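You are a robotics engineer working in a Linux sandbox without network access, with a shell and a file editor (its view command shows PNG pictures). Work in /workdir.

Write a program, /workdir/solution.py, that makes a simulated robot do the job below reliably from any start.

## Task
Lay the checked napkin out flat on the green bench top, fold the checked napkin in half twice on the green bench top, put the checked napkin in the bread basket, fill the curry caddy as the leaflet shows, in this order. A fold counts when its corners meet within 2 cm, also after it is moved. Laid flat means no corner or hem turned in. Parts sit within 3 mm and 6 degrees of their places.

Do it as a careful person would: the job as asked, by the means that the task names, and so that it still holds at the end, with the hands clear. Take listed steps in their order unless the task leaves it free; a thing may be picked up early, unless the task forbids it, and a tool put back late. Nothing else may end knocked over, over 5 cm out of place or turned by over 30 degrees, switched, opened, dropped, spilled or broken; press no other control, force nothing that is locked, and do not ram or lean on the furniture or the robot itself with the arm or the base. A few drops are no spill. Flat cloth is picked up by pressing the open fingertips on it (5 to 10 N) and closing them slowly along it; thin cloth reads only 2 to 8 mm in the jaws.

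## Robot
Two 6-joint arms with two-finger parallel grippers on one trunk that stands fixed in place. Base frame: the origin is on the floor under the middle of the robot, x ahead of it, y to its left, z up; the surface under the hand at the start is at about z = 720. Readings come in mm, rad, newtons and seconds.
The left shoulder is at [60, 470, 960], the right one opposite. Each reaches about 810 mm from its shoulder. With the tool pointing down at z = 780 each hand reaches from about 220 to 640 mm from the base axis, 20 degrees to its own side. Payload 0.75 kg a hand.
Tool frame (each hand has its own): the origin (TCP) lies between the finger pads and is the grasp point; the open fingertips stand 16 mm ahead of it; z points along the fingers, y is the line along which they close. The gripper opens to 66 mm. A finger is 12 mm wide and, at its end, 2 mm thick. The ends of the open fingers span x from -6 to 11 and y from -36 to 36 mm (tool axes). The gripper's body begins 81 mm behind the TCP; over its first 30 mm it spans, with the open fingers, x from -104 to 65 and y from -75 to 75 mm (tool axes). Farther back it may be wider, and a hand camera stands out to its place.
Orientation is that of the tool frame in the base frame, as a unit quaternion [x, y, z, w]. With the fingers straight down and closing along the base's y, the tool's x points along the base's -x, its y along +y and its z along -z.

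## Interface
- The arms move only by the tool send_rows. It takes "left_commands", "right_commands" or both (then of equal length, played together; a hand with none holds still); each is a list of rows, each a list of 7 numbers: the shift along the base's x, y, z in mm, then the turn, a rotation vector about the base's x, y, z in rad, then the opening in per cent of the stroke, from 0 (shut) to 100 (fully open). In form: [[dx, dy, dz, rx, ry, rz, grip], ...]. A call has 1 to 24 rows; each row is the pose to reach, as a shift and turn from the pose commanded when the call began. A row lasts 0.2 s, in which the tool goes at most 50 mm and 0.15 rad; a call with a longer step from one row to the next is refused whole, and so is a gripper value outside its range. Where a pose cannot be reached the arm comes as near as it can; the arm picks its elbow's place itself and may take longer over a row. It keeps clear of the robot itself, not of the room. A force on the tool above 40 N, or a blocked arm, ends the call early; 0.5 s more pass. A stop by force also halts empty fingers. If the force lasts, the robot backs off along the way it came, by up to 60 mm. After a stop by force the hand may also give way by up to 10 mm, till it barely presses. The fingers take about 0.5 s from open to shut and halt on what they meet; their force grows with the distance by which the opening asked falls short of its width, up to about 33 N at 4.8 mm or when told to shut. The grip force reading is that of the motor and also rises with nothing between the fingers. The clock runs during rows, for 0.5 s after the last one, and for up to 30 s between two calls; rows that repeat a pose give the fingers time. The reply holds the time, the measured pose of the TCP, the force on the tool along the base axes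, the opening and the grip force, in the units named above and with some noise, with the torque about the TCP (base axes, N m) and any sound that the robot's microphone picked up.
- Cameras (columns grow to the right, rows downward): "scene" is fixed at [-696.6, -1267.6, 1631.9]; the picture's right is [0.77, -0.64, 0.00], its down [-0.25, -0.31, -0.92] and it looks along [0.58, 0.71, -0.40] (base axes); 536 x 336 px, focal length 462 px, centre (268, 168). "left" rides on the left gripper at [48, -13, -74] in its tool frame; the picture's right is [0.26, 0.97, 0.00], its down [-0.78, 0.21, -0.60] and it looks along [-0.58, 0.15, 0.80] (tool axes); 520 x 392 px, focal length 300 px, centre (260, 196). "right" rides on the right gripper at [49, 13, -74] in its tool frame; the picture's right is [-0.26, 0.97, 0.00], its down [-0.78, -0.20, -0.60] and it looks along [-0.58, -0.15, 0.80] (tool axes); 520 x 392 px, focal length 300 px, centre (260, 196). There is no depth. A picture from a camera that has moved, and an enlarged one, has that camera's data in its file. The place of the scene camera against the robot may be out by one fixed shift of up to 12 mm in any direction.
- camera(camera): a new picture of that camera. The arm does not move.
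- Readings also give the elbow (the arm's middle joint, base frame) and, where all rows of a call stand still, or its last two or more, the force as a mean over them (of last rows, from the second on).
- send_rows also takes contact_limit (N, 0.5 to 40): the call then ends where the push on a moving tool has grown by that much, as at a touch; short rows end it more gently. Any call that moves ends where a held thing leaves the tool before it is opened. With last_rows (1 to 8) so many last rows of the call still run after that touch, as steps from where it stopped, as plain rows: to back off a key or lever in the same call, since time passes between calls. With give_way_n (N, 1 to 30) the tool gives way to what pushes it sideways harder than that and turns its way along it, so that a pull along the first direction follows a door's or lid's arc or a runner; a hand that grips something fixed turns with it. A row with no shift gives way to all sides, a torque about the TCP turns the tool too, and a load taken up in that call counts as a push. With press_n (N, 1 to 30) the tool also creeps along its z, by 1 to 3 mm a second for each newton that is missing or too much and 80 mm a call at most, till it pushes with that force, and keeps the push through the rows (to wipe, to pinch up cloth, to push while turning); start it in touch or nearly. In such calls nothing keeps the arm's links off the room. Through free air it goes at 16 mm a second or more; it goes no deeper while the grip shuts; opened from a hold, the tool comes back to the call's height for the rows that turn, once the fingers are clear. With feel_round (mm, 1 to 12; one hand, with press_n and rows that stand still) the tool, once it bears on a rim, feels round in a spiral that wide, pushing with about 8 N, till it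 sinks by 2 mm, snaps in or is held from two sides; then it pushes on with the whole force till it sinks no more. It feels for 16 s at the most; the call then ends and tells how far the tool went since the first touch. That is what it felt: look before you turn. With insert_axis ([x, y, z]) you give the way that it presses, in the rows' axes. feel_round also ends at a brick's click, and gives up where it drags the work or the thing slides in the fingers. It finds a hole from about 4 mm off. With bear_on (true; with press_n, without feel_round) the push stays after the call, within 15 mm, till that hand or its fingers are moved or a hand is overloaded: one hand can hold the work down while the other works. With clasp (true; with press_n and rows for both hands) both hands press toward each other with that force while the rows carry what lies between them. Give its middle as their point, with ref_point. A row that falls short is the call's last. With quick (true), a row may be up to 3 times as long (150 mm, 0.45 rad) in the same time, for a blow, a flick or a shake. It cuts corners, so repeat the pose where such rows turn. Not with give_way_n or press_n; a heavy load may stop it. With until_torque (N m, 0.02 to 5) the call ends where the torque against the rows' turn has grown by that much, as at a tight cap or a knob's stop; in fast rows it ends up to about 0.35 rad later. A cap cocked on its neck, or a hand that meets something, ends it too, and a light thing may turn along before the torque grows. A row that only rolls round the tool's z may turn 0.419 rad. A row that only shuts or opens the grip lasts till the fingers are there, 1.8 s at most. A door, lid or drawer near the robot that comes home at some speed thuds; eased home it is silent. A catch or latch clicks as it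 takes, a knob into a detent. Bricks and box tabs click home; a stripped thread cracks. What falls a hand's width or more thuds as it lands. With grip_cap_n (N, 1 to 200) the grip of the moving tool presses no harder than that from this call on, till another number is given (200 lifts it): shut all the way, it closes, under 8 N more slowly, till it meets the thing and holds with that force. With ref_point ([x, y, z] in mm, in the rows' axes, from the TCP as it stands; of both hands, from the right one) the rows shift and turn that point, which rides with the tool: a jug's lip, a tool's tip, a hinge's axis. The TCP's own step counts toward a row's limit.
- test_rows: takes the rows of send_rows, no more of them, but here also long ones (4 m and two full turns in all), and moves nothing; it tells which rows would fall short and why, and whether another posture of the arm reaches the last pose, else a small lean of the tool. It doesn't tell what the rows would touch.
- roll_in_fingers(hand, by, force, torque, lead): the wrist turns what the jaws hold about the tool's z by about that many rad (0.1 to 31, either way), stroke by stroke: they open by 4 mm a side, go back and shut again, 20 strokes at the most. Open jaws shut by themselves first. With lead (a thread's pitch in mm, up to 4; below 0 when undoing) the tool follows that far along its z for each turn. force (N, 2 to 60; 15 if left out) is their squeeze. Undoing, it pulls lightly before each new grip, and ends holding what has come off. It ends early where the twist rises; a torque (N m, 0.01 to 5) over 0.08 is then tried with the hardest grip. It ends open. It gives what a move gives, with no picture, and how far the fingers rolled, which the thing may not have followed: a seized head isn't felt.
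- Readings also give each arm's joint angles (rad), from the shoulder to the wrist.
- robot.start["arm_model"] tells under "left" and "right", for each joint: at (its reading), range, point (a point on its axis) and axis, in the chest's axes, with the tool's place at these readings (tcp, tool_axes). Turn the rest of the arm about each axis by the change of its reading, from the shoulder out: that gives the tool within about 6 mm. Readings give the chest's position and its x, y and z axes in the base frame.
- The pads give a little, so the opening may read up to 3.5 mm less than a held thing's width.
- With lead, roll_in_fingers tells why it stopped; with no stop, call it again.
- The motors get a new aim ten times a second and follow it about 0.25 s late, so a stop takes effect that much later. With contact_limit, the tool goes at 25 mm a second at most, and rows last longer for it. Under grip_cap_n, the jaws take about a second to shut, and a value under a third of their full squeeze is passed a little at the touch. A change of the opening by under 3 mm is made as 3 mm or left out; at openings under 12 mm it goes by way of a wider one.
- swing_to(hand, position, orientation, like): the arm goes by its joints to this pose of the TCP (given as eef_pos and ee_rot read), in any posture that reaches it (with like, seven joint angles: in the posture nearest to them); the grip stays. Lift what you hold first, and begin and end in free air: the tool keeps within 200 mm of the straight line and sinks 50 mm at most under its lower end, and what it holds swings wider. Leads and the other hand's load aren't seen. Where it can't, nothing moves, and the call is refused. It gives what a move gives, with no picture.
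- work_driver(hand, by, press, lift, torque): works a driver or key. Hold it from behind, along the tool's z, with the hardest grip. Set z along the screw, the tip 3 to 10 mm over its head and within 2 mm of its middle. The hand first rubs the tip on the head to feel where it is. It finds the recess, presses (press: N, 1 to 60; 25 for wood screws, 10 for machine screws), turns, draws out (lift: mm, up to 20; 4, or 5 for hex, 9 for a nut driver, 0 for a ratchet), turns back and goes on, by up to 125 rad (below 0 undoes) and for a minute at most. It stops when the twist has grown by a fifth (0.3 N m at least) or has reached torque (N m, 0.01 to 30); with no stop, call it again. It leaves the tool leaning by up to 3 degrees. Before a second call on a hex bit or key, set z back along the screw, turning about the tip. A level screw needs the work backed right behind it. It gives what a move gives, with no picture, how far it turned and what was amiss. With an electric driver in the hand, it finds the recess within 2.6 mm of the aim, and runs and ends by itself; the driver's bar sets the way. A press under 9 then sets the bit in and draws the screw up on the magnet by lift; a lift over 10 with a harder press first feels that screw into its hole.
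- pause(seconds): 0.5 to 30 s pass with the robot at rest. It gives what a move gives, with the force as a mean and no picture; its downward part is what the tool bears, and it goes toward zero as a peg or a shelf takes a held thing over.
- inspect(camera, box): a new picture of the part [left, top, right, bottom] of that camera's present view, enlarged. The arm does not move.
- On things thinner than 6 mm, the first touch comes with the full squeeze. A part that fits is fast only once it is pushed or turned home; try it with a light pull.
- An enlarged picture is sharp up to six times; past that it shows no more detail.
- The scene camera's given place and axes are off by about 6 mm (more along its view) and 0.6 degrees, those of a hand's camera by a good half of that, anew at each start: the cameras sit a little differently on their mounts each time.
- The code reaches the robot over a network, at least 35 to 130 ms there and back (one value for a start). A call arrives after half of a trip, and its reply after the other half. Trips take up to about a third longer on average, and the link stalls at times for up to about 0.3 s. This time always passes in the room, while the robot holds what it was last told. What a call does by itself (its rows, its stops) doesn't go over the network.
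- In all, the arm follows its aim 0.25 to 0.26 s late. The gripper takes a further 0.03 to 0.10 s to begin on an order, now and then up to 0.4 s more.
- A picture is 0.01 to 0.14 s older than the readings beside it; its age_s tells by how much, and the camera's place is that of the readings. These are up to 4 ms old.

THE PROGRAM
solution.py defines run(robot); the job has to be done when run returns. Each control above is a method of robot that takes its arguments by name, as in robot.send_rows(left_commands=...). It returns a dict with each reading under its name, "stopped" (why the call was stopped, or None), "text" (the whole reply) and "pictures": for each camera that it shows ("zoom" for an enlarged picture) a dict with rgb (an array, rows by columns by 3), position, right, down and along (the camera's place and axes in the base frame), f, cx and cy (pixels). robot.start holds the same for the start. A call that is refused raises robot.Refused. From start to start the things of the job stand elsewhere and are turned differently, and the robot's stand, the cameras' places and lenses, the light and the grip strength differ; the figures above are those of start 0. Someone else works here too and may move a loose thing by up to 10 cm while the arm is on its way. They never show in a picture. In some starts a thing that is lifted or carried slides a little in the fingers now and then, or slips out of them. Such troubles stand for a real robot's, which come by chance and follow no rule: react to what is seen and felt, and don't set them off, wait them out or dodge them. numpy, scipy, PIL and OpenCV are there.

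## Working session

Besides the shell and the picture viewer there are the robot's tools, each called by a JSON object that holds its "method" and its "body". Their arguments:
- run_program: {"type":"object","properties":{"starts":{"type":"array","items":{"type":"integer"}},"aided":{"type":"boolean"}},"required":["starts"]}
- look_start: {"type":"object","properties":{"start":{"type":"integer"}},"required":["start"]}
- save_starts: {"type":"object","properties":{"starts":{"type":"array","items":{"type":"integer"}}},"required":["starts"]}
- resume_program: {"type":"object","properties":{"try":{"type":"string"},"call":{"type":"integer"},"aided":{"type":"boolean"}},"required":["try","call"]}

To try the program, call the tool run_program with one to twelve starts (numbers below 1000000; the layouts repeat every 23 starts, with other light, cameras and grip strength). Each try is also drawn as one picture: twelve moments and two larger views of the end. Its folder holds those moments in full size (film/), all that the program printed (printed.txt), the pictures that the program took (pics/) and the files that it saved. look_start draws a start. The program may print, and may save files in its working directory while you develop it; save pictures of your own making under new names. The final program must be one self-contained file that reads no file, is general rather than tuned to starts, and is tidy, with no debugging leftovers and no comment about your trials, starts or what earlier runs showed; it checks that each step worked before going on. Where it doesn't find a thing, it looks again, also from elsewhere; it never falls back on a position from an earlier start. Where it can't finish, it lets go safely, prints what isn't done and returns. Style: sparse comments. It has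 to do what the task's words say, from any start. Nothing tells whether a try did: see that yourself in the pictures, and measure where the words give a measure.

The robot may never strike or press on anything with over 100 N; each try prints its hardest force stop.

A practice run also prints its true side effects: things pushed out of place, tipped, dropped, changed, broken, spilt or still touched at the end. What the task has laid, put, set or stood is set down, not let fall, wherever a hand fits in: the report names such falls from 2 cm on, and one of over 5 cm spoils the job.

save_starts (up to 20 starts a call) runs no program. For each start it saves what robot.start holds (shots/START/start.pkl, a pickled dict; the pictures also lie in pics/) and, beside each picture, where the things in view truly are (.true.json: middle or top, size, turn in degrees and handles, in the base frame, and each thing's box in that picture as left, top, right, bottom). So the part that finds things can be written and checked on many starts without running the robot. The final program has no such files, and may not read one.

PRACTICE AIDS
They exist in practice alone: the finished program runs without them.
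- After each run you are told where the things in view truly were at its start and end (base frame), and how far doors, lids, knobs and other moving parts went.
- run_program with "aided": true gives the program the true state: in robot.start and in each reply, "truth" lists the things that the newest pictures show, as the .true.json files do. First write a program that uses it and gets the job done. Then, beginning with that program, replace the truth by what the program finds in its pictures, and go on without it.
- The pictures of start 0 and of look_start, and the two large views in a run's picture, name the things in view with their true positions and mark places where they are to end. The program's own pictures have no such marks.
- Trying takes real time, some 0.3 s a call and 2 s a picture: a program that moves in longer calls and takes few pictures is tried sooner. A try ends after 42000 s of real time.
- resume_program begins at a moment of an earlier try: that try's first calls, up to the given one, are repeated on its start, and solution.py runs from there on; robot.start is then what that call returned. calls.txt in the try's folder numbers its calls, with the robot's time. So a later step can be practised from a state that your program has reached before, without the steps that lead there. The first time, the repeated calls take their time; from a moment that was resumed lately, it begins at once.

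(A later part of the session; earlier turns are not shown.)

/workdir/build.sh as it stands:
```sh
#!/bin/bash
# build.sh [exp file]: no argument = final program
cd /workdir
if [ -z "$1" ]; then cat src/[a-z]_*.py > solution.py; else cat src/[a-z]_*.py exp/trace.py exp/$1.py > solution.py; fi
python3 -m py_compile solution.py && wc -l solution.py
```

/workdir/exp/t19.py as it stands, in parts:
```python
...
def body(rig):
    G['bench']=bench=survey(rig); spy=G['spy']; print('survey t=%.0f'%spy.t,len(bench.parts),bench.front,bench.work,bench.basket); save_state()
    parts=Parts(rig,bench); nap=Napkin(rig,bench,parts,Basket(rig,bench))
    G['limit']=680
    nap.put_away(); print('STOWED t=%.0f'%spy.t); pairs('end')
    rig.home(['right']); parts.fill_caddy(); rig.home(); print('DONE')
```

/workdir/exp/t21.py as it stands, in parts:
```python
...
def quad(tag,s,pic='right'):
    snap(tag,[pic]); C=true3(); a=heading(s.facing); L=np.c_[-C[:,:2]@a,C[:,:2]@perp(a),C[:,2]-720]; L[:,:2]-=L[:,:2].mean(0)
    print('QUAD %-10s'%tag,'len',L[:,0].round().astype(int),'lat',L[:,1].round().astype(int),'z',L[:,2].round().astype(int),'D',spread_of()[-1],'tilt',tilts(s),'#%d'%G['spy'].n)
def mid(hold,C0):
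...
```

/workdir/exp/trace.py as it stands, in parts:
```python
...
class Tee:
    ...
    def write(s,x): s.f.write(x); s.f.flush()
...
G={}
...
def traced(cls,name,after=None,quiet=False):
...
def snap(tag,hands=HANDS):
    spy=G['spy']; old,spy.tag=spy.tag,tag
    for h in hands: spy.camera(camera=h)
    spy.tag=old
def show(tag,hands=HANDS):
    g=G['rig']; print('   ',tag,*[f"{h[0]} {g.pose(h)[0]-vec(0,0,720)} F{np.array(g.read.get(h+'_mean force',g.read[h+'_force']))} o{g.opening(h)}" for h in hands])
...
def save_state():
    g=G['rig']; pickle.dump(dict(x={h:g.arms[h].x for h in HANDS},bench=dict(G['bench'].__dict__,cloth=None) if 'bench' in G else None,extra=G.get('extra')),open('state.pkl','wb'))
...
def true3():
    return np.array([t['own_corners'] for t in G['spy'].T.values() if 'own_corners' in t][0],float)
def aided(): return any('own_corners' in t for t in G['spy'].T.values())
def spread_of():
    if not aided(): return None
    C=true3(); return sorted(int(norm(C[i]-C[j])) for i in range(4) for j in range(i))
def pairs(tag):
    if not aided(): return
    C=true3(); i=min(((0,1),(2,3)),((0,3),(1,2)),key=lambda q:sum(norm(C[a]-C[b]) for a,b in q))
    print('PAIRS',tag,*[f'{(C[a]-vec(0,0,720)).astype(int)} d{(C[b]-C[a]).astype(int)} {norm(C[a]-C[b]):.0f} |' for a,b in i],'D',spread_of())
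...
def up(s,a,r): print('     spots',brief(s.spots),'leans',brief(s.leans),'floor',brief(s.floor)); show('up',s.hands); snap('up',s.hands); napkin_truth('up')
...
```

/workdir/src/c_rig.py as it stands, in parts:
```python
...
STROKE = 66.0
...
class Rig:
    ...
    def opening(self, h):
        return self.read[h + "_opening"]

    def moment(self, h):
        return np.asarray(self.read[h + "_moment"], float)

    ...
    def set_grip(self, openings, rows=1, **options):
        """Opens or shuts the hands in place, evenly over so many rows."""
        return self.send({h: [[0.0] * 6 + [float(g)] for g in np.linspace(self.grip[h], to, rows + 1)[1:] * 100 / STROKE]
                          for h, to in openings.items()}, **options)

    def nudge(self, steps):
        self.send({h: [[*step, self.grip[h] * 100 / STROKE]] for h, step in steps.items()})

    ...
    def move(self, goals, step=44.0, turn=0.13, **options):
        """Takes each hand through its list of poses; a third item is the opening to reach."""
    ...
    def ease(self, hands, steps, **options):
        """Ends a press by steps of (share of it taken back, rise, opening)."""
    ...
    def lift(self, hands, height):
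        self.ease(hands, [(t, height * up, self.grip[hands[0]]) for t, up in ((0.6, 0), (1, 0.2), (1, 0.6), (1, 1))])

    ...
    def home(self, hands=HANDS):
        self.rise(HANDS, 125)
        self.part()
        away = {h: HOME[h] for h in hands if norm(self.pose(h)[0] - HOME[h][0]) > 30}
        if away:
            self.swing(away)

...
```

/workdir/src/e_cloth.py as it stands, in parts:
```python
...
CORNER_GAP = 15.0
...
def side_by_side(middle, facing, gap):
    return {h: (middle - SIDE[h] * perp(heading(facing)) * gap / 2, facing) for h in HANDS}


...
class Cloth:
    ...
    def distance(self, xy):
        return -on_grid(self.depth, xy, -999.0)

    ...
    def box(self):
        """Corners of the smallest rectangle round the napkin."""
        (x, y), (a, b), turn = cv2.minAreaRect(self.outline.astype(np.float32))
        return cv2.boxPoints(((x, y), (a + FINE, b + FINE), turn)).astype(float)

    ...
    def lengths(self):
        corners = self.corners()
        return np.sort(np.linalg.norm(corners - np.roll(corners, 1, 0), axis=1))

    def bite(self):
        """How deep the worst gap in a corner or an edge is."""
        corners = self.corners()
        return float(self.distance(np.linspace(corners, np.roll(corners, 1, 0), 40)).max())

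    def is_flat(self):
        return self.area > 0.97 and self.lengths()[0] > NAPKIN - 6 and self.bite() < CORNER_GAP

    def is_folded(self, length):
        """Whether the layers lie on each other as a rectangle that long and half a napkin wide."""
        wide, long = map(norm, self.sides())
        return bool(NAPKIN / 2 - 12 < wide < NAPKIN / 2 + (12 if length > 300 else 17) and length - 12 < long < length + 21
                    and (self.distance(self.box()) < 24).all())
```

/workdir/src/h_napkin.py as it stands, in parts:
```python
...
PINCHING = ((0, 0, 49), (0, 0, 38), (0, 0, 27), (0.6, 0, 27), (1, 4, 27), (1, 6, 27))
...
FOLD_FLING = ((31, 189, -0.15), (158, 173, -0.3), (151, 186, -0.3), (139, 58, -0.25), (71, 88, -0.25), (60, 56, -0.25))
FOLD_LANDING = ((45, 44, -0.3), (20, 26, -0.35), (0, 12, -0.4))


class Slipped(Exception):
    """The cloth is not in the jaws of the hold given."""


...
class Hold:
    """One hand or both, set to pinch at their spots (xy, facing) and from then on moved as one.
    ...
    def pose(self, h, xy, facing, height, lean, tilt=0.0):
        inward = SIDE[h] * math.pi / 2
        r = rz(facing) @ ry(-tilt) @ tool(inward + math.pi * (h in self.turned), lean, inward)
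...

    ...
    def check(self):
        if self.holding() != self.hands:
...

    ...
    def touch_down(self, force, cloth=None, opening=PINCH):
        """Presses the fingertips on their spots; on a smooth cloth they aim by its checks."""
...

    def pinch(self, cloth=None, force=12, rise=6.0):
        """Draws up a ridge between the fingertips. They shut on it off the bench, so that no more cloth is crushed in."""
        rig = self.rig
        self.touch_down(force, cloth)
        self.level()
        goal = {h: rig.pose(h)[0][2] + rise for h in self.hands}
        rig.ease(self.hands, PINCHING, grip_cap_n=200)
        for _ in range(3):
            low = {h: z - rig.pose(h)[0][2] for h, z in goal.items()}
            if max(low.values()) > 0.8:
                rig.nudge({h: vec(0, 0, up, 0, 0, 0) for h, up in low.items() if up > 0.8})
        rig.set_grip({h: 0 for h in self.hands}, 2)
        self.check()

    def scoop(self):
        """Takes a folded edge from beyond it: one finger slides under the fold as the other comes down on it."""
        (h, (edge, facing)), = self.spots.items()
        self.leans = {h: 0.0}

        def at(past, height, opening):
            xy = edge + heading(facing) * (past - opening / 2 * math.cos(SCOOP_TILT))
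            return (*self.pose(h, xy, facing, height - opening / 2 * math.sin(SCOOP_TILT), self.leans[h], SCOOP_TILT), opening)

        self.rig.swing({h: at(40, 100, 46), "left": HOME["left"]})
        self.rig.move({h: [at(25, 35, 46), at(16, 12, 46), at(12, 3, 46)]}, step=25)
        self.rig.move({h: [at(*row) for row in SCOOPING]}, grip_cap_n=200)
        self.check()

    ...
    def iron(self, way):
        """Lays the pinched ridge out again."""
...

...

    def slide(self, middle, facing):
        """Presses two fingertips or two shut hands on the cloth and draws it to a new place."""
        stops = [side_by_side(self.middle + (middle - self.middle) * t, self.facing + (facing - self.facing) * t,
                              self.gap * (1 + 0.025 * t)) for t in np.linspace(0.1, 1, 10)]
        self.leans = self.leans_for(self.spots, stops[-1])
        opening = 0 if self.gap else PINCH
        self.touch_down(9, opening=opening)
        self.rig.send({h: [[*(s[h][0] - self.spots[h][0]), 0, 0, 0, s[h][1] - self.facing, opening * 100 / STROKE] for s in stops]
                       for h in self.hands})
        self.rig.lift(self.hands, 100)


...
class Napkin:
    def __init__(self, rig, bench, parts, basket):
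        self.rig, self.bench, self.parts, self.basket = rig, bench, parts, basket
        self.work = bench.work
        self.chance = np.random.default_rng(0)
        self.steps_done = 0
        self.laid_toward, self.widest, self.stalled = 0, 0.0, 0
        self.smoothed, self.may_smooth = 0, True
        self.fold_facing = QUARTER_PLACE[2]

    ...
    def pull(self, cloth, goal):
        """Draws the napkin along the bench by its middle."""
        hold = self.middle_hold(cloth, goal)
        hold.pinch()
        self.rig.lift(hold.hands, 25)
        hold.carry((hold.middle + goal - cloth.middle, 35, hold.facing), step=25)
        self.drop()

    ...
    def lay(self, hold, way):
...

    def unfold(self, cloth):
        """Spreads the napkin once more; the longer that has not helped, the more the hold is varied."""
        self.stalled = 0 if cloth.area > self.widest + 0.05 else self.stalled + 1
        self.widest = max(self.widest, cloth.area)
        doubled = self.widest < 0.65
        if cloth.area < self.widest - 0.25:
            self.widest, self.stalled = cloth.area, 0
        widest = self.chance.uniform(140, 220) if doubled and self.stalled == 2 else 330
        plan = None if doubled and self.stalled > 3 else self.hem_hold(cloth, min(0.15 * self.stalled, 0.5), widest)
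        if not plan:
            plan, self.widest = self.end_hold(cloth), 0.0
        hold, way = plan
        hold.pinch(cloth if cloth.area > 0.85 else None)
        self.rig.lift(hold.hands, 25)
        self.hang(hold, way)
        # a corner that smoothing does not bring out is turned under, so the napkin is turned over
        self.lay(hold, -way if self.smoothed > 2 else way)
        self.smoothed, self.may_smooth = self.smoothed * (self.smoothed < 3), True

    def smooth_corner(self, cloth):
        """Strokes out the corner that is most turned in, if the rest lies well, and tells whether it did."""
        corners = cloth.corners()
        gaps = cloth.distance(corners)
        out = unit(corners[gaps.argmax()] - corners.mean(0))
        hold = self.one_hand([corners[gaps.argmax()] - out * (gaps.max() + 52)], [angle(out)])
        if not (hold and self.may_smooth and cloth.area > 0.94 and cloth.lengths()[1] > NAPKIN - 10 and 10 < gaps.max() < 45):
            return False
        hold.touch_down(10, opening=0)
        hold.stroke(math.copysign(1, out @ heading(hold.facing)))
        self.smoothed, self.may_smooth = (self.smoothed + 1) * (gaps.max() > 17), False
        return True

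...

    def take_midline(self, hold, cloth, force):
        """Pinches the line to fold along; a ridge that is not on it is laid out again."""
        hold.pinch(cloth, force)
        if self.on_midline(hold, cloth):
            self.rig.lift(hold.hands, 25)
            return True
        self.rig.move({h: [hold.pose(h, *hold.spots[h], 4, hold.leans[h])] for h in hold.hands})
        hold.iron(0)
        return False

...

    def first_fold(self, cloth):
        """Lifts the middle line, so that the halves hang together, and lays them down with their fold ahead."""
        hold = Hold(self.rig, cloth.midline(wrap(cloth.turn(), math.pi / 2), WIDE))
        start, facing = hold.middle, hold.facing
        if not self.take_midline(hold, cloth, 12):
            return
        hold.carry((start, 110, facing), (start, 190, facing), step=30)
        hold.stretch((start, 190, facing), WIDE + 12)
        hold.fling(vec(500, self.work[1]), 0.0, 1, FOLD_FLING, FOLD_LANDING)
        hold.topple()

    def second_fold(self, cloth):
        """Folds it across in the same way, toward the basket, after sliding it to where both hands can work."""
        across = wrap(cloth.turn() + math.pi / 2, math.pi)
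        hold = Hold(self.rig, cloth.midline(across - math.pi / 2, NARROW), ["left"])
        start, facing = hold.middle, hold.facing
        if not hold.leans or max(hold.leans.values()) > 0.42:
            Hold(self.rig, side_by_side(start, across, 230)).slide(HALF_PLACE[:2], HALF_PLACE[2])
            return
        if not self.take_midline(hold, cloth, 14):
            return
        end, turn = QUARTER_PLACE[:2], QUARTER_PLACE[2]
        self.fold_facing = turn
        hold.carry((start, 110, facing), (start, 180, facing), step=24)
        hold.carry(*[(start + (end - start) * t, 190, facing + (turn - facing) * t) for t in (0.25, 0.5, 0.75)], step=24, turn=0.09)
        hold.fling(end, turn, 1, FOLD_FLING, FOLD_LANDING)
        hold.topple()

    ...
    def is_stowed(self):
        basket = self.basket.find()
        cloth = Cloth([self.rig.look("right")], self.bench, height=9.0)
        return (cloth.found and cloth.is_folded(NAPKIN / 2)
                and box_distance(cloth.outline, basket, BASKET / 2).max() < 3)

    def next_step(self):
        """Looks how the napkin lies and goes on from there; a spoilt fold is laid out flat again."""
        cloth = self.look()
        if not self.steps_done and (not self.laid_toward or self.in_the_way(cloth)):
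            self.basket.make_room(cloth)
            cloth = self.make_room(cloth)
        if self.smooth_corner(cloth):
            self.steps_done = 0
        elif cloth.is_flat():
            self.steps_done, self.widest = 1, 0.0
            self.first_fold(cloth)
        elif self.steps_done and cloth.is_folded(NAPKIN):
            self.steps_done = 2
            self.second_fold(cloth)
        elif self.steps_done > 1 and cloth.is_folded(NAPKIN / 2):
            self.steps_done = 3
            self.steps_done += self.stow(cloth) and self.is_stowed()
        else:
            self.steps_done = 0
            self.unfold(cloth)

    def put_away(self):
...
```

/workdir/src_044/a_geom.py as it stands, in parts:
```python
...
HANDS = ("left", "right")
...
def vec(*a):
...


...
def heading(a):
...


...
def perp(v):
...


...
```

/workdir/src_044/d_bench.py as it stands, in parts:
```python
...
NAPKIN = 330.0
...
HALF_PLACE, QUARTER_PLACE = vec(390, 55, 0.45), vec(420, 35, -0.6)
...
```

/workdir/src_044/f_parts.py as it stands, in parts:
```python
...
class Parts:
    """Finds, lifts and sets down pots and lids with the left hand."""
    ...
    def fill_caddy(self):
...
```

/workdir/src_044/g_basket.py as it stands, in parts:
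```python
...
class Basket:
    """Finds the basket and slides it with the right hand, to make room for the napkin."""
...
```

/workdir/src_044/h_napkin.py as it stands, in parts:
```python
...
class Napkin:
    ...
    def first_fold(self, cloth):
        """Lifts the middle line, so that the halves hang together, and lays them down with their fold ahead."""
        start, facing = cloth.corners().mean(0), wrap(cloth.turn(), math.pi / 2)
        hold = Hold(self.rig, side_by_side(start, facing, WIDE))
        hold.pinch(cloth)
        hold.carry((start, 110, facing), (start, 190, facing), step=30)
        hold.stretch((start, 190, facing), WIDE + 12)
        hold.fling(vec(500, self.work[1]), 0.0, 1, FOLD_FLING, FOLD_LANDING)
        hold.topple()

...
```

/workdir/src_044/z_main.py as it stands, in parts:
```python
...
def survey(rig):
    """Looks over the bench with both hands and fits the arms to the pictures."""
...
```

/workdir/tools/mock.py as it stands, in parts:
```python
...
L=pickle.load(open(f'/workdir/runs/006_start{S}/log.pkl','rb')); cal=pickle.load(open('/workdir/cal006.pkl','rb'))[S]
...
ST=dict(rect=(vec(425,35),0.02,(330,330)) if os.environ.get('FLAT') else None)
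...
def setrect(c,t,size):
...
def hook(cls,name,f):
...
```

```bash
cd /workdir; cp -r src src_051; python3 - <<'E'
import re
p='src/h_napkin.py'; s=open(p).read()
def rep(a,b,n=1):
    global s
    assert s.count(a)>=1,a
    s=s.replace(a,b) if n==0 else s.replace(a,b,n)
rep('''FOLD_LANDING = ((45, 44, -0.3), (20, 26, -0.35), (0, 12, -0.4))
''','''FOLD_LANDING = ((45, 44, -0.3), (20, 26, -0.35), (0, 12, -0.4))
CROSS_FLING = tuple((short, height, -0.85) for short, height, _ in FOLD_FLING)
CROSS_LANDING = ((45, 44, -0.7), (20, 26, -0.7), (0, 12, -0.55))
# what the jaws read with a ridge of one layer in them, of two, and of any number
ONE_LAYER, TWO_LAYERS, ANY_LAYERS = (0.7, 2.25), (2.15, 2.8), (0.7, STROKE)
''')
a=s.index('    def pinch(self'); b=s.index('    def scoop(self')
s=s[:a]+'''    def shut_at(self, heights):
        rig = self.rig
        for _ in range(4):
            off = {h: z - rig.pose(h)[0][2] for h, z in heights.items()}
            steps = {h: vec(0, 0, up, 0, 0, 0) for h, up in off.items() if abs(up) > 1}
            if not steps:
                break
            rig.nudge(steps)
        rig.set_grip({h: 0 for h in heights}, 2)

    def pinch(self, cloth=None, force=12, rise=7.0, thickness=ANY_LAYERS):
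        """Draws up a ridge between the fingertips and shuts on it off the bench, so that no more cloth is crushed in.

        A hand that gets less than that thickness takes hold again lower down, one that gets more, higher up."""
        rig = self.rig
        self.touch_down(force, cloth)
        self.level()
        heights = {h: rig.pose(h)[0][2] + rise for h in self.hands}
        rig.ease(self.hands, PINCHING, grip_cap_n=200)
        self.shut_at(heights)
        for _ in range(2):
            heights = {h: rig.pose(h)[0][2] + math.copysign(3.5, rig.opening(h) - thickness[0])
                       for h in self.hands if not thickness[0] < rig.opening(h) < thickness[1]}
            if heights:
                rig.set_grip({h: PINCHING[-1][2] for h in heights})
                self.shut_at(heights)

'''+s[b:]
rep('''        hold.pinch()
        self.rig.lift(hold.hands, 25)
''','''        hold.pinch()
        hold.lift()
''')
rep('''        hold.pinch(cloth if cloth.area > 0.85 else None)
        self.rig.lift(hold.hands, 25)
''','''        hold.pinch(cloth if cloth.area > 0.85 else None, thickness=ONE_LAYER if doubled else ANY_LAYERS)
        hold.lift()
''')
rep('''    def scoop(self):''','''    def lift(self):
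        self.check()
        self.rig.lift(self.hands, 25)

    def scoop(self):''')
rep('''        self.lay(hold, -way if self.smoothed > 2 else way)
        self.smoothed, self.may_smooth = self.smoothed * (self.smoothed < 3), True
''','''        self.lay(hold, -way if self.smoothed and cloth.bite() > CORNER_GAP + 2 else way)
        self.smoothed = False
''')
rep('''        self.smoothed, self.may_smooth = 0, True
''','''        self.smoothed, self.rise = False, 5.0
''')
rep('''        if not (hold and self.may_smooth and cloth.area > 0.94 and cloth.lengths()[1] > NAPKIN - 10 and 10 < gaps.max() < 45):
''','''        if self.smoothed or not (hold and cloth.area > 0.94 and cloth.lengths()[1] > NAPKIN - 10 and 10 < gaps.max() < 45):
''')
rep('''        self.smoothed, self.may_smooth = (self.smoothed + 1) * (gaps.max() > 17), False
''','''        self.smoothed = True
''')
a=s.index('    def take_midline'); b=s.index('    def first_fold')
s=s[:a]+'''    def take_midline(self, hold, thinnest, thickest):
        """Lifts the pinched line if it has the right thickness in both hands; else the ridge is laid out again."""
        if all(thinnest < self.rig.opening(h) < thickest for h in HANDS):
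            hold.lift()
            return True
        self.rig.move({h: [hold.pose(h, *hold.spots[h], 4, hold.leans[h])] for h in hold.hands})
        hold.iron(0)
        return False

'''+s[b:]
rep('''        if not self.take_midline(hold, cloth, 12):
            return
''','''        hold.pinch(cloth)
        if not self.take_midline(hold, ONE_LAYER[0], TWO_LAYERS[1]):
            return
''')
rep('''        if not hold.leans or max(hold.leans.values()) > 0.42:
            Hold(self.rig, side_by_side(start, across, 230)).slide(HALF_PLACE[:2], HALF_PLACE[2])
            return
        if not self.take_midline(hold, cloth, 14):
            return
''','''        ready = hold.leans and max(hold.leans.values()) < 0.42
        if ready:
            hold.pinch(cloth, 14, self.rise, (TWO_LAYERS[0], STROKE))
            self.rise = 6.0 if max(map(self.rig.opening, HANDS)) > TWO_LAYERS[1] else 4.5
        if not (ready and self.take_midline(hold, *TWO_LAYERS)):
            Hold(self.rig, side_by_side(start, across, 230)).slide(HALF_PLACE[:2], HALF_PLACE[2], 15 if ready else 6)
            return
''')
rep("hold.fling(end, turn, 1, FOLD_FLING, FOLD_LANDING)","hold.fling(end, turn, 1, CROSS_FLING, CROSS_LANDING)")
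rep("def slide(self, middle, facing):","def slide(self, middle, facing, stretch=0.0):")
rep("self.gap * (1 + 0.025 * t))","self.gap + stretch * t)")
rep('''        if self.smooth_corner(cloth):
            self.steps_done = 0
        elif cloth.is_flat():
            self.steps_done, self.widest = 1, 0.0
            self.first_fold(cloth)
''','''        if cloth.is_flat():
            self.steps_done, self.widest, self.smoothed = 1, 0.0, False
            self.first_fold(cloth)
''')
rep('''            self.steps_done = 0
            self.unfold(cloth)
''','''            self.steps_done = 0
            if not self.smooth_corner(cloth):
                self.unfold(cloth)
''')
rep("cloth.is_folded(NAPKIN / 2)\n                and box","cloth.is_folded(NAPKIN / 2, 22)\n                and box")
open(p,'w').write(s)
p='src/e_cloth.py'; s=open(p).read()
rep("def is_folded(self, length):","def is_folded(self, length, gap=17):")
rep("(self.distance(self.box()) < 24).all())","(self.distance(self.box()) < 24).all() and self.bite() < gap)")
open(p,'w').write(s)
E
cat > exp/t22.py <<'E'
MOCK='mock' in os.getcwd()
def quad(tag,s):
    if not aided(): return
    snap(tag,['right']); C=true3(); a=heading(s.facing); L=np.c_[-C[:,:2]@a,C[:,:2]@perp(a),C[:,2]-720]; L[:,:2]-=L[:,:2].mean(0)
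    print('QUAD %-10s'%tag,'len',L[:,0].round().astype(int),'lat',L[:,1].round().astype(int),'z',L[:,2].round().astype(int),'D',spread_of()[-1],'#%d'%G['spy'].n)
_level=Hold.level
def level(s):
    n=G['spy'].n; _level(s); G['z0']={h:s.rig.pose(h)[0][2] for h in s.hands}; print('     level n',G['spy'].n-n,*['%.2f'%(s.rig.moment(h)[:2]@perp(heading(s.spots[h][1]))) for h in s.hands])
Hold.level=level
_shut=Hold.shut_at
def shut(s,heights):
    n=G['spy'].n; _shut(s,heights); print('BITE n',G['spy'].n-n,*['%s want %.1f got %.1f o%.1f |'%(h[0],z-G['z0'][h],s.rig.pose(h)[0][2]-G['z0'][h],s.rig.opening(h)) for h,z in heights.items()],'#%d'%G['spy'].n)
Hold.shut_at=shut
_pinch=Hold.pinch
def pinch(s,*a,**k):
    if aided(): G['C0']=true3()[:,:2]
    _pinch(s,*a,**k)
Hold.pinch=pinch
_tm=Napkin.take_midline
def tm(s,hold,lo,hi):
    if aided(): print('MID','half' if hold.turned else 'flat','jaws',*[s.rig.opening(h) for h in HANDS],'mv',((true3()[:,:2]-G['C0'])@heading(hold.facing)).round(),'#%d'%G['spy'].n)
    r=_tm(s,hold,lo,hi); print('     taken',r); return r
Napkin.take_midline=tm
_fling=Hold.fling
def fling(s,*a):
    if s.turned: quad('hang',s)
    _fling(s,*a)
    if s.turned: quad('fling',s)
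Hold.fling=fling
traced(Napkin,'smooth_corner')
traced(Hold,'scoop',lambda s,a,r:(show('scooped',s.hands),quad('scooped',s)))
def body(rig):
    G['bench']=bench=survey(rig); spy=G['spy']; print('survey t=%.0f'%spy.t,len(bench.parts),bench.front,bench.work,bench.basket); save_state()
    parts=Parts(rig,bench); nap=Napkin(rig,bench,parts,Basket(rig,bench))
    if aided(): G['limit']=820
    nap.put_away(); print('STOWED t=%.0f'%spy.t); pairs('end')
    rig.home(['right']); parts.fill_caddy(); rig.home(); print('DONE')
E
./build.sh t22; for m in "X=1" "FLAT=1" "HALF=1"; do env $m timeout 150 python3 tools/mock.py 8 >/dev/null 2>&1; grep -E "Error|Traceback|BITE|MID|taken|END|QUAD|File|_fold|slide" /tmp/mock_start8/log.txt | cut -c1-150 | awk 'NR<9 || /Error|Trace|END|File/'; done
```

```text
2060 solution.py
 slide #25-61 t=51 ([ 389.4 -309.9   -0. ] Cloth(0.30)) -> EXC
BITE n 2 l want 7.0 got 7.0 o2.0 | r want 7.0 got 7.3 o2.0 | #262
BITE n 2 l want 7.0 got 7.0 o2.0 | r want 7.0 got 7.2 o2.0 | #292
MID flat jaws 2.0 2.0 mv [0. 0. 0. 0.] #294
     taken True
 first_fold #281-307 t=292 (Cloth(1.00)) -> None
  slide #311-318 t=307 ([390.  55.] 0.45 6) -> None
 second_fold #311-318 t=307 (Cloth(0.50)) -> EXC
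Traceback (most recent call last):
  File "solution.py", line 1989, in run
  File "solution.py", line 2059, in body
  File "solution.py", line 1862, in put_away
  File "solution.py", line 1847, in next_step
  File "solution.py", line 1954, in w
  File "solution.py", line 1801, in second_fold
  File "/workdir/tools/mock.py", line 83, in w
TypeError: <lambda>() takes 3 positional arguments but 4 were given
END t=307 real 24
 slide #25-61 t=51 ([ 389.4 -309.9   -0. ] Cloth(1.00)) -> EXC
BITE n 2 r want 7.0 got 7.1 o2.0 | #68
BITE n 2 r want 7.0 got 7.1 o2.0 | #84
BITE n 2 l want 7.0 got 7.0 o2.0 | r want 7.0 got 7.2 o2.0 | #104
MID flat jaws 2.0 2.0 mv [0. 0. 0. 0.] #106
     taken True
 first_fold #93-119 t=110 (Cloth(1.00)) -> None
  slide #123-130 t=124 ([390.  55.] 0.45 6) -> None
Traceback (most recent call last):
  File "solution.py", line 1989, in run
  File "solution.py", line 2059, in body
  File "solution.py", line 1862, in put_away
  File "solution.py", line 1847, in next_step
  File "solution.py", line 1954, in w
  File "solution.py", line 1801, in second_fold
  File "/workdir/tools/mock.py", line 83, in w
TypeError: <lambda>() takes 3 positional arguments but 4 were given
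END t=124 real 17
 slide #25-61 t=51 ([ 389.4 -309.9   -0. ] Cloth(0.49)) -> EXC
BITE n 2 r want 7.0 got 7.2 o2.0 | #68
BITE n 2 r want 7.0 got 7.2 o2.0 | #84
BITE n 2 l want 7.0 got 7.0 o2.0 | r want 7.0 got 7.2 o2.0 | #101
BITE n 2 l want 7.0 got 7.0 o2.0 | r want 7.0 got 7.2 o2.0 | #131
MID flat jaws 2.0 2.0 mv [0. 0. 0. 0.] #133
     taken True
 first_fold #120-146 t=141 (Cloth(1.00)) -> None
Traceback (most recent call last):
  File "solution.py", line 1989, in run
  File "solution.py", line 2059, in body
  File "solution.py", line 1862, in put_away
  File "solution.py", line 1847, in next_step
  File "solution.py", line 1954, in w
  File "solution.py", line 1801, in second_fold
  File "/workdir/tools/mock.py", line 83, in w
TypeError: <lambda>() takes 3 positional arguments but 4 were given
END t=156 real 14
```

```bash
cd /workdir; sed -i 's/self.smoothed and cloth.bite() > CORNER_GAP + 2 else way/self.smoothed and cloth.area > 0.94 and cloth.bite() > CORNER_GAP else way/' src/h_napkin.py; sed -n 1,110p tools/mock.py | cut -c1-220
```

```text
# dry run of solution.py against a kinematic stand-in (catches crashes, refusals, unreachable rows)
import sys,os,runpy,copy
sys.path.insert(0,'/workdir/tools')
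from dev import *
S=int(sys.argv[1]); d=f'/tmp/mock_start{S}'; os.makedirs(d,exist_ok=True); os.chdir(d)
L=pickle.load(open(f'/workdir/runs/006_start{S}/log.pkl','rb')); cal=pickle.load(open('/workdir/cal006.pkl','rb'))[S]
arms={h:Arm(h) for h in HANDS}
for h in HANDS: arms[h].x=cal[h]
srcs=[(View(arms[p['cam']],p),p) for p in L if p['cam']!='scene' and p['f']<301]
class Robot:
    class Refused(Exception): pass
    def __init__(s):
        s.start=pickle.load(open(f'/workdir/shots/{S}/start.pkl','rb'))
        s.truth=copy.deepcopy(L[-1]['truth']); T={}
        for p in L:
            for t in p['truth'] or []: T[t['name']]=copy.deepcopy(t)
        s.truth=list(T.values()); s.start['truth']=s.truth
        s.cmd={h:(np.array(s.start[h+'_eef_pos'],float),tool(0)) for h in HANDS}; s.g={h:66. for h in HANDS}; s.t=0; s.shut=0; s.cap=0; s.w=46
        if os.environ.get('FLAT'):
            for t in s.truth:
                if 'own_corners' in t: t['own_corners']=[[590,-128,721],[269,-121,721],[270,207,721],[584,189,721]]
    def reply(s,text=''):
        r=dict(time_s=s.t,stopped=None,text=text,truth=s.truth,pictures={})
        for h in HANDS:
            r.update({h+'_eef_pos':list(s.cmd[h][0]),h+'_ee_rot':list(Rotation.from_matrix(s.cmd[h][1]).as_quat()),h+'_force':[0,0,0],h+'_mean force':[0,0,0],h+'_moment':[0,0,0],h+'_opening':max(s.width(h),s.g[h]),h+'_gr
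        return r
    def width(s,h): return 2. if not s.cap or s.cap>100 else 8. if h=='right' else s.w
    def send_rows(s,**k):
        s.cap=k.get('grip_cap_n',s.cap)
        if k.get('grip_cap_n')==30: s.w=46. if s.g['left']>50 else 13.
        for h in HANDS:
            rows=k.get(h+'_commands')
            if rows is None: continue
            R=np.array(rows,float); assert 1<=len(R)<=24 and R.shape[1]==7 and np.isfinite(R).all()
            D=np.diff(np.vstack([np.zeros(6),R[:,:6]]),axis=0); m=3 if k.get('quick') else 1
            assert np.linalg.norm(D[:,:3],axis=1).max()<=50*m and np.linalg.norm(D[:,3:],axis=1).max()<=.15*m+.002 and R[:,6].min()>=0 and R[:,6].max()<=100,R
            p0,r0=s.cmd[h]
            for row in R:
                p,r=p0+row[:3],rot(row[3:6])@r0
                q=ik(h,p,r)
                if (q<LOW+.02).any() or (q>HIGH-.02).any() or q[2]<.33 or q[4]<.2: print('MOCK near limit',h,p,ik(h,p,r),[f.name for f in __import__('traceback').extract_stack()[-9:-4]],file=sys.stderr)
            if k.get('press_n'): p=p.copy(); p[2]=736
            s.cmd[h]=p,r; s.g[h]=R[-1,6]*.66; n=len(R)
        s.t+=n*.2+.5
        return s.reply()
    def pause(s,seconds): s.t+=seconds; return s.reply()
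    def camera(s,camera): return s.inspect(camera,None)
    def inspect(s,camera,box):
        if camera=='scene': return dict(pictures={'scene':s.start['pictures']['scene']},truth=s.truth,stopped=None,text='')
        h=camera; p,r=s.cmd[h]; m=arms[h].mount; c=r@m[1]
        z=1 if box is None else 520/(box[2]-box[0]); b=box or [0,0]
        pic=dict(position=p+r@m[0],right=c[:,0],down=c[:,1],along=c[:,2],f=300.2*z,cx=(260-b[0])*z,cy=(196-b[1])*z,rgb=np.zeros((392,520,3),np.uint8))
        v=View(arms[h],pic); uv=np.dstack(np.meshgrid(np.arange(520.),np.arange(392.))); xy=v.onto(uv,8)
        w,q=min(srcs,key=lambda a:norm(a[0].p-v.p)+600*norm(a[0].r[:,2]-v.r[:,2]) if norm(a[0].p-v.p)<30 else 1000+norm(a[0].onto(vec(260,150))-xy[150,260])-a[0].p[2]*.7+900)
        pic['rgb']=np.asarray(q['rgb']) if norm(w.p-v.p)<25 and box is None else sample(np.asarray(q['rgb']),w.pixels(xy,8)).astype(np.uint8)
        return dict(pictures={h if box is None else 'zoom':pic},truth=s.truth,stopped=None,text='')
r=Robot(); NS={}; exec(compile(open('/workdir/solution.py').read(),'solution.py','exec'),NS)
def tolerant(cls,name):
    f=getattr(NS[cls],name)
    def w(*a,**k):
        try: return f(*a,**k)
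        except NS['Failed'] as e: print('MOCK ignores',e)
    setattr(NS[cls],name,w)
for c in (('Basket','slide'),('Parts','seat'),('Parts','move_aside'))[:3]: tolerant(*c)
ST=dict(rect=(vec(425,35),0.02,(330,330)) if os.environ.get('FLAT') else None)
if os.environ.get('HALF'): ST['rect']=(HALF_PLACE[:2],HALF_PLACE[2],(165,330))
def setrect(c,t,size):
    ST['rect']=(c,t,size); a,b=heading(t)*size[0]/2,perp(heading(t))*size[1]/2
    for q in r.truth:
        if 'own_corners' in q: q['own_corners']=[[*p,721] for p in (c+a-b,c-a-b,c-a+b,c+a+b)]; q['lies_open']=size[0]*size[1]/330**2
class Fake:
    def __init__(s):
        g=np.dstack(np.meshgrid(np.arange(0,900.),np.arange(-600,700.))); c,t,size=ST['rect']; u=(g-c)@rz(t)[:2,:2]+np.array(size)/2
        s.m=((u>0)&(u<size)).all(2); s.a=s.m*(.2+.45*(((u-5)%35.4)<17.7).sum(2)); s.free=np.ones(s.m.shape)
    def pixels(s,xy,h=0): return np.asarray(xy)-(0,-600)
    def onto(s,uv,h=0): return uv+(0,-600)
    def mask(s,k): return s.m
_ci=NS['Cloth'].__init__
NS['Cloth'].__init__=lambda s,views,*a,**k:_ci(s,[Fake()] if ST['rect'] else views,*a,**k)
def hook(cls,name,f):
    g=getattr(NS[cls],name)
    def w(s,*a,**k):
        out=g(s,*a,**k); f(s,*a); return out
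    setattr(NS[cls],name,w)
hook('Hold','iron',lambda s,way:setrect(s.middle-vec(way*100,0),0.02,(330,330)))
hook('Hold','topple',lambda s:setrect(s.middle-61*heading(s.facing),s.facing+.01,(165,165 if s.turned or len(s.hands)==1 else 330)))
hook('Hold','slide',lambda s,m,f:setrect(m,ST['rect'][1]+f-s.facing,ST['rect'][2]))
_fi=NS['Basket'].find
def fi(s):
    keep=s.bench.basket if ST.get('slid') else None; out=_fi(s)
    if keep is not None: s.bench.basket=out=keep
    return out
NS['Basket'].find=fi
_sl=NS['Basket'].slide
def sl(s,goal,*a,**k): _sl(s,goal,*a,**k); s.bench.basket=goal; ST['slid']=1
NS['Basket'].slide=sl
_mr=NS['Napkin'].make_room; _iw=NS['Napkin'].in_the_way
def mr(s,c):
    c=_mr(s,c); ST['room']=1; return c
NS['Napkin'].make_room=mr
NS['Napkin'].in_the_way=lambda s,c:[] if ST['rect'] or ST.get('room') else _iw(s,c)
NS['run'](r); print('mock time',r.t,file=sys.stderr)
```

```bash
cd /workdir; python3 - <<'E'
p='tools/mock.py'; s=open(p).read()
s=s.replace("lambda s,m,f:setrect(m","lambda s,m,f,k=0:setrect(m")
s=s.replace("return 2. if not s.cap","return getattr(s,'jaw',2.) if not s.cap")
s=s.replace("hook('Hold','iron',lambda s,way:setrect(s.middle-vec(way*100,0),0.02,(330,330)))","""hook('Hold','iron',lambda s,way:way and setrect(s.middle-vec(way*100,0),0.02,(330,330)))
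def td(s,*a):
    if s.turned: ST['n2']=ST.get('n2',0)+1
    r.jaw=2. if not s.turned or ST['n2']==1 else 2.4
hook('Hold','touch_down',td)""")
open(p,'w').write(s)
E
./build.sh t22; FLAT=1 timeout 250 python3 tools/mock.py 8 2>&1 | tail -3 | cut -c1-200; grep -E "Error|Traceback|BITE|MID|taken|END|QUAD|File|_fold|slide|stow|DONE" /tmp/mock_start8/log.txt | cut -c1-150
```

```text
2060 solution.py
EXCEPTION
mock time 820.0000000000011
 slide #25-61 t=51 ([ 389.4 -309.9   -0. ] Cloth(1.00)) -> EXC
BITE n 2 r want 7.0 got 7.1 o2.0 | #68
BITE n 2 r want 7.0 got 7.1 o2.0 | #84
BITE n 2 l want 7.0 got 7.0 o2.0 | r want 7.0 got 7.2 o2.0 | #104
MID flat jaws 2.0 2.0 mv [0. 0. 0. 0.] #106
     taken True
 first_fold #93-119 t=110 (Cloth(1.00)) -> None
  slide #123-130 t=124 ([390.  55.] 0.45 6) -> None
 second_fold #123-130 t=124 (Cloth(0.50)) -> None
BITE n 2 l want 7.0 got 7.0 o2.0 | r want 7.0 got 7.2 o2.0 | #143
BITE n 2 l want 7.0 got 7.0 o2.0 | r want 7.0 got 7.2 o2.0 | #173
MID flat jaws 2.0 2.0 mv [0. 0. 0. 0.] #175
     taken True
 first_fold #162-188 t=185 (Cloth(1.00)) -> None
  slide #192-199 t=200 ([390.  55.] 0.45 6) -> None
 second_fold #192-199 t=200 (Cloth(0.50)) -> None
BITE n 2 l want 7.0 got 7.0 o2.0 | r want 7.0 got 7.1 o2.0 | #212
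BITE n 2 l want 7.0 got 7.0 o2.0 | r want 7.0 got 7.2 o2.0 | #242
MID flat jaws 2.0 2.0 mv [0. 0. 0. 0.] #244
     taken True
 first_fold #231-257 t=260 (Cloth(1.00)) -> None
  slide #261-268 t=275 ([390.  55.] 0.45 6) -> None
 second_fold #261-268 t=275 (Cloth(0.50)) -> None
BITE n 2 l want 7.0 got 7.0 o2.0 | r want 7.0 got 7.2 o2.0 | #281
BITE n 2 l want 7.0 got 7.0 o2.0 | r want 7.0 got 7.2 o2.0 | #311
MID flat jaws 2.0 2.0 mv [0. 0. 0. 0.] #313
     taken True
 first_fold #300-326 t=335 (Cloth(1.00)) -> None
  slide #330-337 t=350 ([390.  55.] 0.45 6) -> None
 second_fold #330-337 t=350 (Cloth(0.50)) -> None
BITE n 2 l want 7.0 got 7.0 o2.0 | r want 7.0 got 7.1 o2.0 | #350
BITE n 2 l want 7.0 got 7.0 o2.0 | r want 7.0 got 7.2 o2.0 | #380
MID flat jaws 2.0 2.0 mv [0. 0. 0. 0.] #382
     taken True
 first_fold #369-395 t=410 (Cloth(1.00)) -> None
  slide #399-406 t=425 ([390.  55.] 0.45 6) -> None
 second_fold #399-406 t=425 (Cloth(0.50)) -> None
BITE n 2 l want 7.0 got 7.0 o2.0 | r want 7.0 got 7.2 o2.0 | #419
BITE n 2 l want 7.0 got 7.0 o2.0 | r want 7.0 got 7.2 o2.0 | #449
MID flat jaws 2.0 2.0 mv [0. 0. 0. 0.] #451
     taken True
 first_fold #438-464 t=485 (Cloth(1.00)) -> None
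  slide #468-475 t=500 ([390.  55.] 0.45 6) -> None
 second_fold #468-475 t=500 (Cloth(0.50)) -> None
BITE n 2 l want 7.0 got 7.0 o2.0 | r want 7.0 got 7.1 o2.0 | #488
BITE n 2 l want 7.0 got 7.0 o2.0 | r want 7.0 got 7.2 o2.0 | #518
MID flat jaws 2.0 2.0 mv [0. 0. 0. 0.] #520
     taken True
 first_fold #507-533 t=560 (Cloth(1.00)) -> None
  slide #537-544 t=575 ([390.  55.] 0.45 6) -> None
 second_fold #537-544 t=575 (Cloth(0.50)) -> None
BITE n 2 l want 7.0 got 7.0 o2.0 | r want 7.0 got 7.2 o2.0 | #557
BITE n 2 l want 7.0 got 7.0 o2.0 | r want 7.0 got 7.2 o2.0 | #587
MID flat jaws 2.0 2.0 mv [0. 0. 0. 0.] #589
     taken True
 first_fold #576-602 t=635 (Cloth(1.00)) -> None
  slide #606-613 t=650 ([390.  55.] 0.45 6) -> None
 second_fold #606-613 t=650 (Cloth(0.50)) -> None
BITE n 2 l want 7.0 got 7.0 o2.0 | r want 7.0 got 7.1 o2.0 | #626
BITE n 2 l want 7.0 got 7.0 o2.0 | r want 7.0 got 7.2 o2.0 | #656
MID flat jaws 2.0 2.0 mv [0. 0. 0. 0.] #658
     taken True
 first_fold #645-671 t=710 (Cloth(1.00)) -> None
  slide #675-682 t=725 ([390.  55.] 0.45 6) -> None
 second_fold #675-682 t=725 (Cloth(0.50)) -> None
BITE n 2 l want 7.0 got 7.0 o2.0 | r want 7.0 got 7.2 o2.0 | #695
BITE n 2 l want 7.0 got 7.0 o2.0 | r want 7.0 got 7.2 o2.0 | #725
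MID flat jaws 2.0 2.0 mv [0. 0. 0. 0.] #727
     taken True
 first_fold #714-740 t=786 (Cloth(1.00)) -> None
  slide #744-751 t=800 ([390.  55.] 0.45 6) -> None
 second_fold #744-751 t=800 (Cloth(0.50)) -> None
BITE n 2 l want 7.0 got 7.0 o2.0 | r want 7.0 got 7.1 o2.0 | #764
Traceback (most recent call last):
  File "solution.py", line 1989, in run
  File "solution.py", line 2059, in body
  File "solution.py", line 1862, in put_away
  File "solution.py", line 1854, in next_step
  File "solution.py", line 1954, in w
  File "solution.py", line 1734, in unfold
  File "solution.py", line 1711, in hang
  File "solution.py", line 1954, in w
  File "solution.py", line 1430, in stretch
  File "solution.py", line 1418, in carry
  File "solution.py", line 622, in move
  File "solution.py", line 588, in follow
  File "solution.py", line 554, in send
  File "solution.py", line 1930, in call
END t=820 real 33
```

```bash
cd /workdir; grep -A4 "second_fold #123" /tmp/mock_start8/log.txt | cut -c1-200; sed -i 's/^NS\[.Cloth.\].__init__=lambda s,views,\*a,\*\*k:.*/def ci(s,views,bench,**k):\n    b=copy.copy(bench)\n    if ST["rect"]: b.parts={k:v for k,v in b.parts.items() if k[0]=="ring"}\n    _ci(s,[Fake()] if ST["rect"] else views,b,**k)\nNS["Cloth"].__init__=ci/' tools/mock.py;  FLAT=1 timeout 250 python3 tools/mock.py 8 2>&1 | tail -3 | cut -c1-200; grep -E "Error|Traceback|BITE|MID|taken|END|QUAD|File|_fold|slide|stow|DONE" /tmp/mock_start8/log.txt | cut -c1-150 | head -40
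```

```text
 second_fold #123-130 t=124 (Cloth(0.50)) -> None
 look #130-135 t=129 () -> Cloth(0.49)
NAP look #135 [[536, -57, 1], [387, -129, 1], [243, 167, 1], [392, 239, 1]] 0.5 top 64.0 sides [164, 330, 165, 330] diag 368 368
     seen [[243, 168], [387, -131], [537, -58], [393, 241]] box [167. 332.] lengths [166.9 166.9 331.8 332. ] bite 20.3 D [164, 165, 330, 330, 368, 368]
 smooth_corner #135-135 t=129 (Cloth(0.49)) -> False
EXCEPTION
mock time 820.9000000000012
 slide #25-61 t=51 ([ 389.4 -309.9   -0. ] Cloth(1.00)) -> EXC
BITE n 2 r want 7.0 got 7.1 o2.0 | #68
BITE n 2 r want 7.0 got 7.1 o2.0 | #84
BITE n 2 l want 7.0 got 7.0 o2.0 | r want 7.0 got 7.2 o2.0 | #104
MID flat jaws 2.0 2.0 mv [0. 0. 0. 0.] #106
     taken True
 first_fold #93-119 t=110 (Cloth(1.00)) -> None
  slide #123-130 t=124 ([390.  55.] 0.45 6) -> None
 second_fold #123-130 t=124 (Cloth(0.50)) -> None
BITE n 2 l want 5.0 got 5.0 o2.0 | r want 5.0 got 5.3 o2.0 | #145
BITE n 2 l want 1.5 got 1.5 o2.0 | r want 1.8 got 1.9 o2.0 | #148
BITE n 2 l want -2.0 got -2.0 o2.0 | r want -1.6 got -1.6 o2.0 | #151
MID half jaws 2.0 2.0 mv [0. 0. 0. 0.] #153
     taken False
  slide #157-163 t=158 ([390.  55.] 0.45 15) -> None
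 second_fold #135-163 t=158 (Cloth(0.50)) -> None
BITE n 2 l want 4.5 got 4.5 o2.4 | r want 4.5 got 4.8 o2.4 | #178
MID half jaws 2.4 2.4 mv [0. 0. 0. 0.] #180
     taken True
QUAD hang       len [-184 -121  184  121] lat [  14 -139  -14  139] z [1 1 1 1] D 368 #184
QUAD fling      len [-184 -102  184  102] lat [ -10 -154   10  154] z [1 1 1 1] D 368 #190
 second_fold #168-193 t=186 (Cloth(0.50)) -> None
  slide #199-206 t=202 ([389.4  50. ] -0.49) -> None
 stow #197-206 t=202 (Cloth(0.25)) -> False
QUAD scooped    len [-82  83  82 -83] lat [-83 -82  83  82] z [1 1 1 1] D 233 #216
 stow #210-221 t=222 (Cloth(0.25)) -> True
 is_stowed #221-224 t=224 () -> True
Traceback (most recent call last):
  File "solution.py", line 1989, in run
  File "solution.py", line 2060, in body
    rig.home(['right']); parts.fill_caddy(); rig.home(); print('DONE')
  File "solution.py", line 1254, in fill_caddy
  File "/workdir/tools/mock.py", line 61, in w
  File "solution.py", line 1954, in w
  File "solution.py", line 1244, in seat
  File "solution.py", line 1954, in w
  File "solution.py", line 1188, in park
  File "solution.py", line 1954, in w
  File "solution.py", line 1160, in set_down
  File "solution.py", line 561, in set_grip
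```

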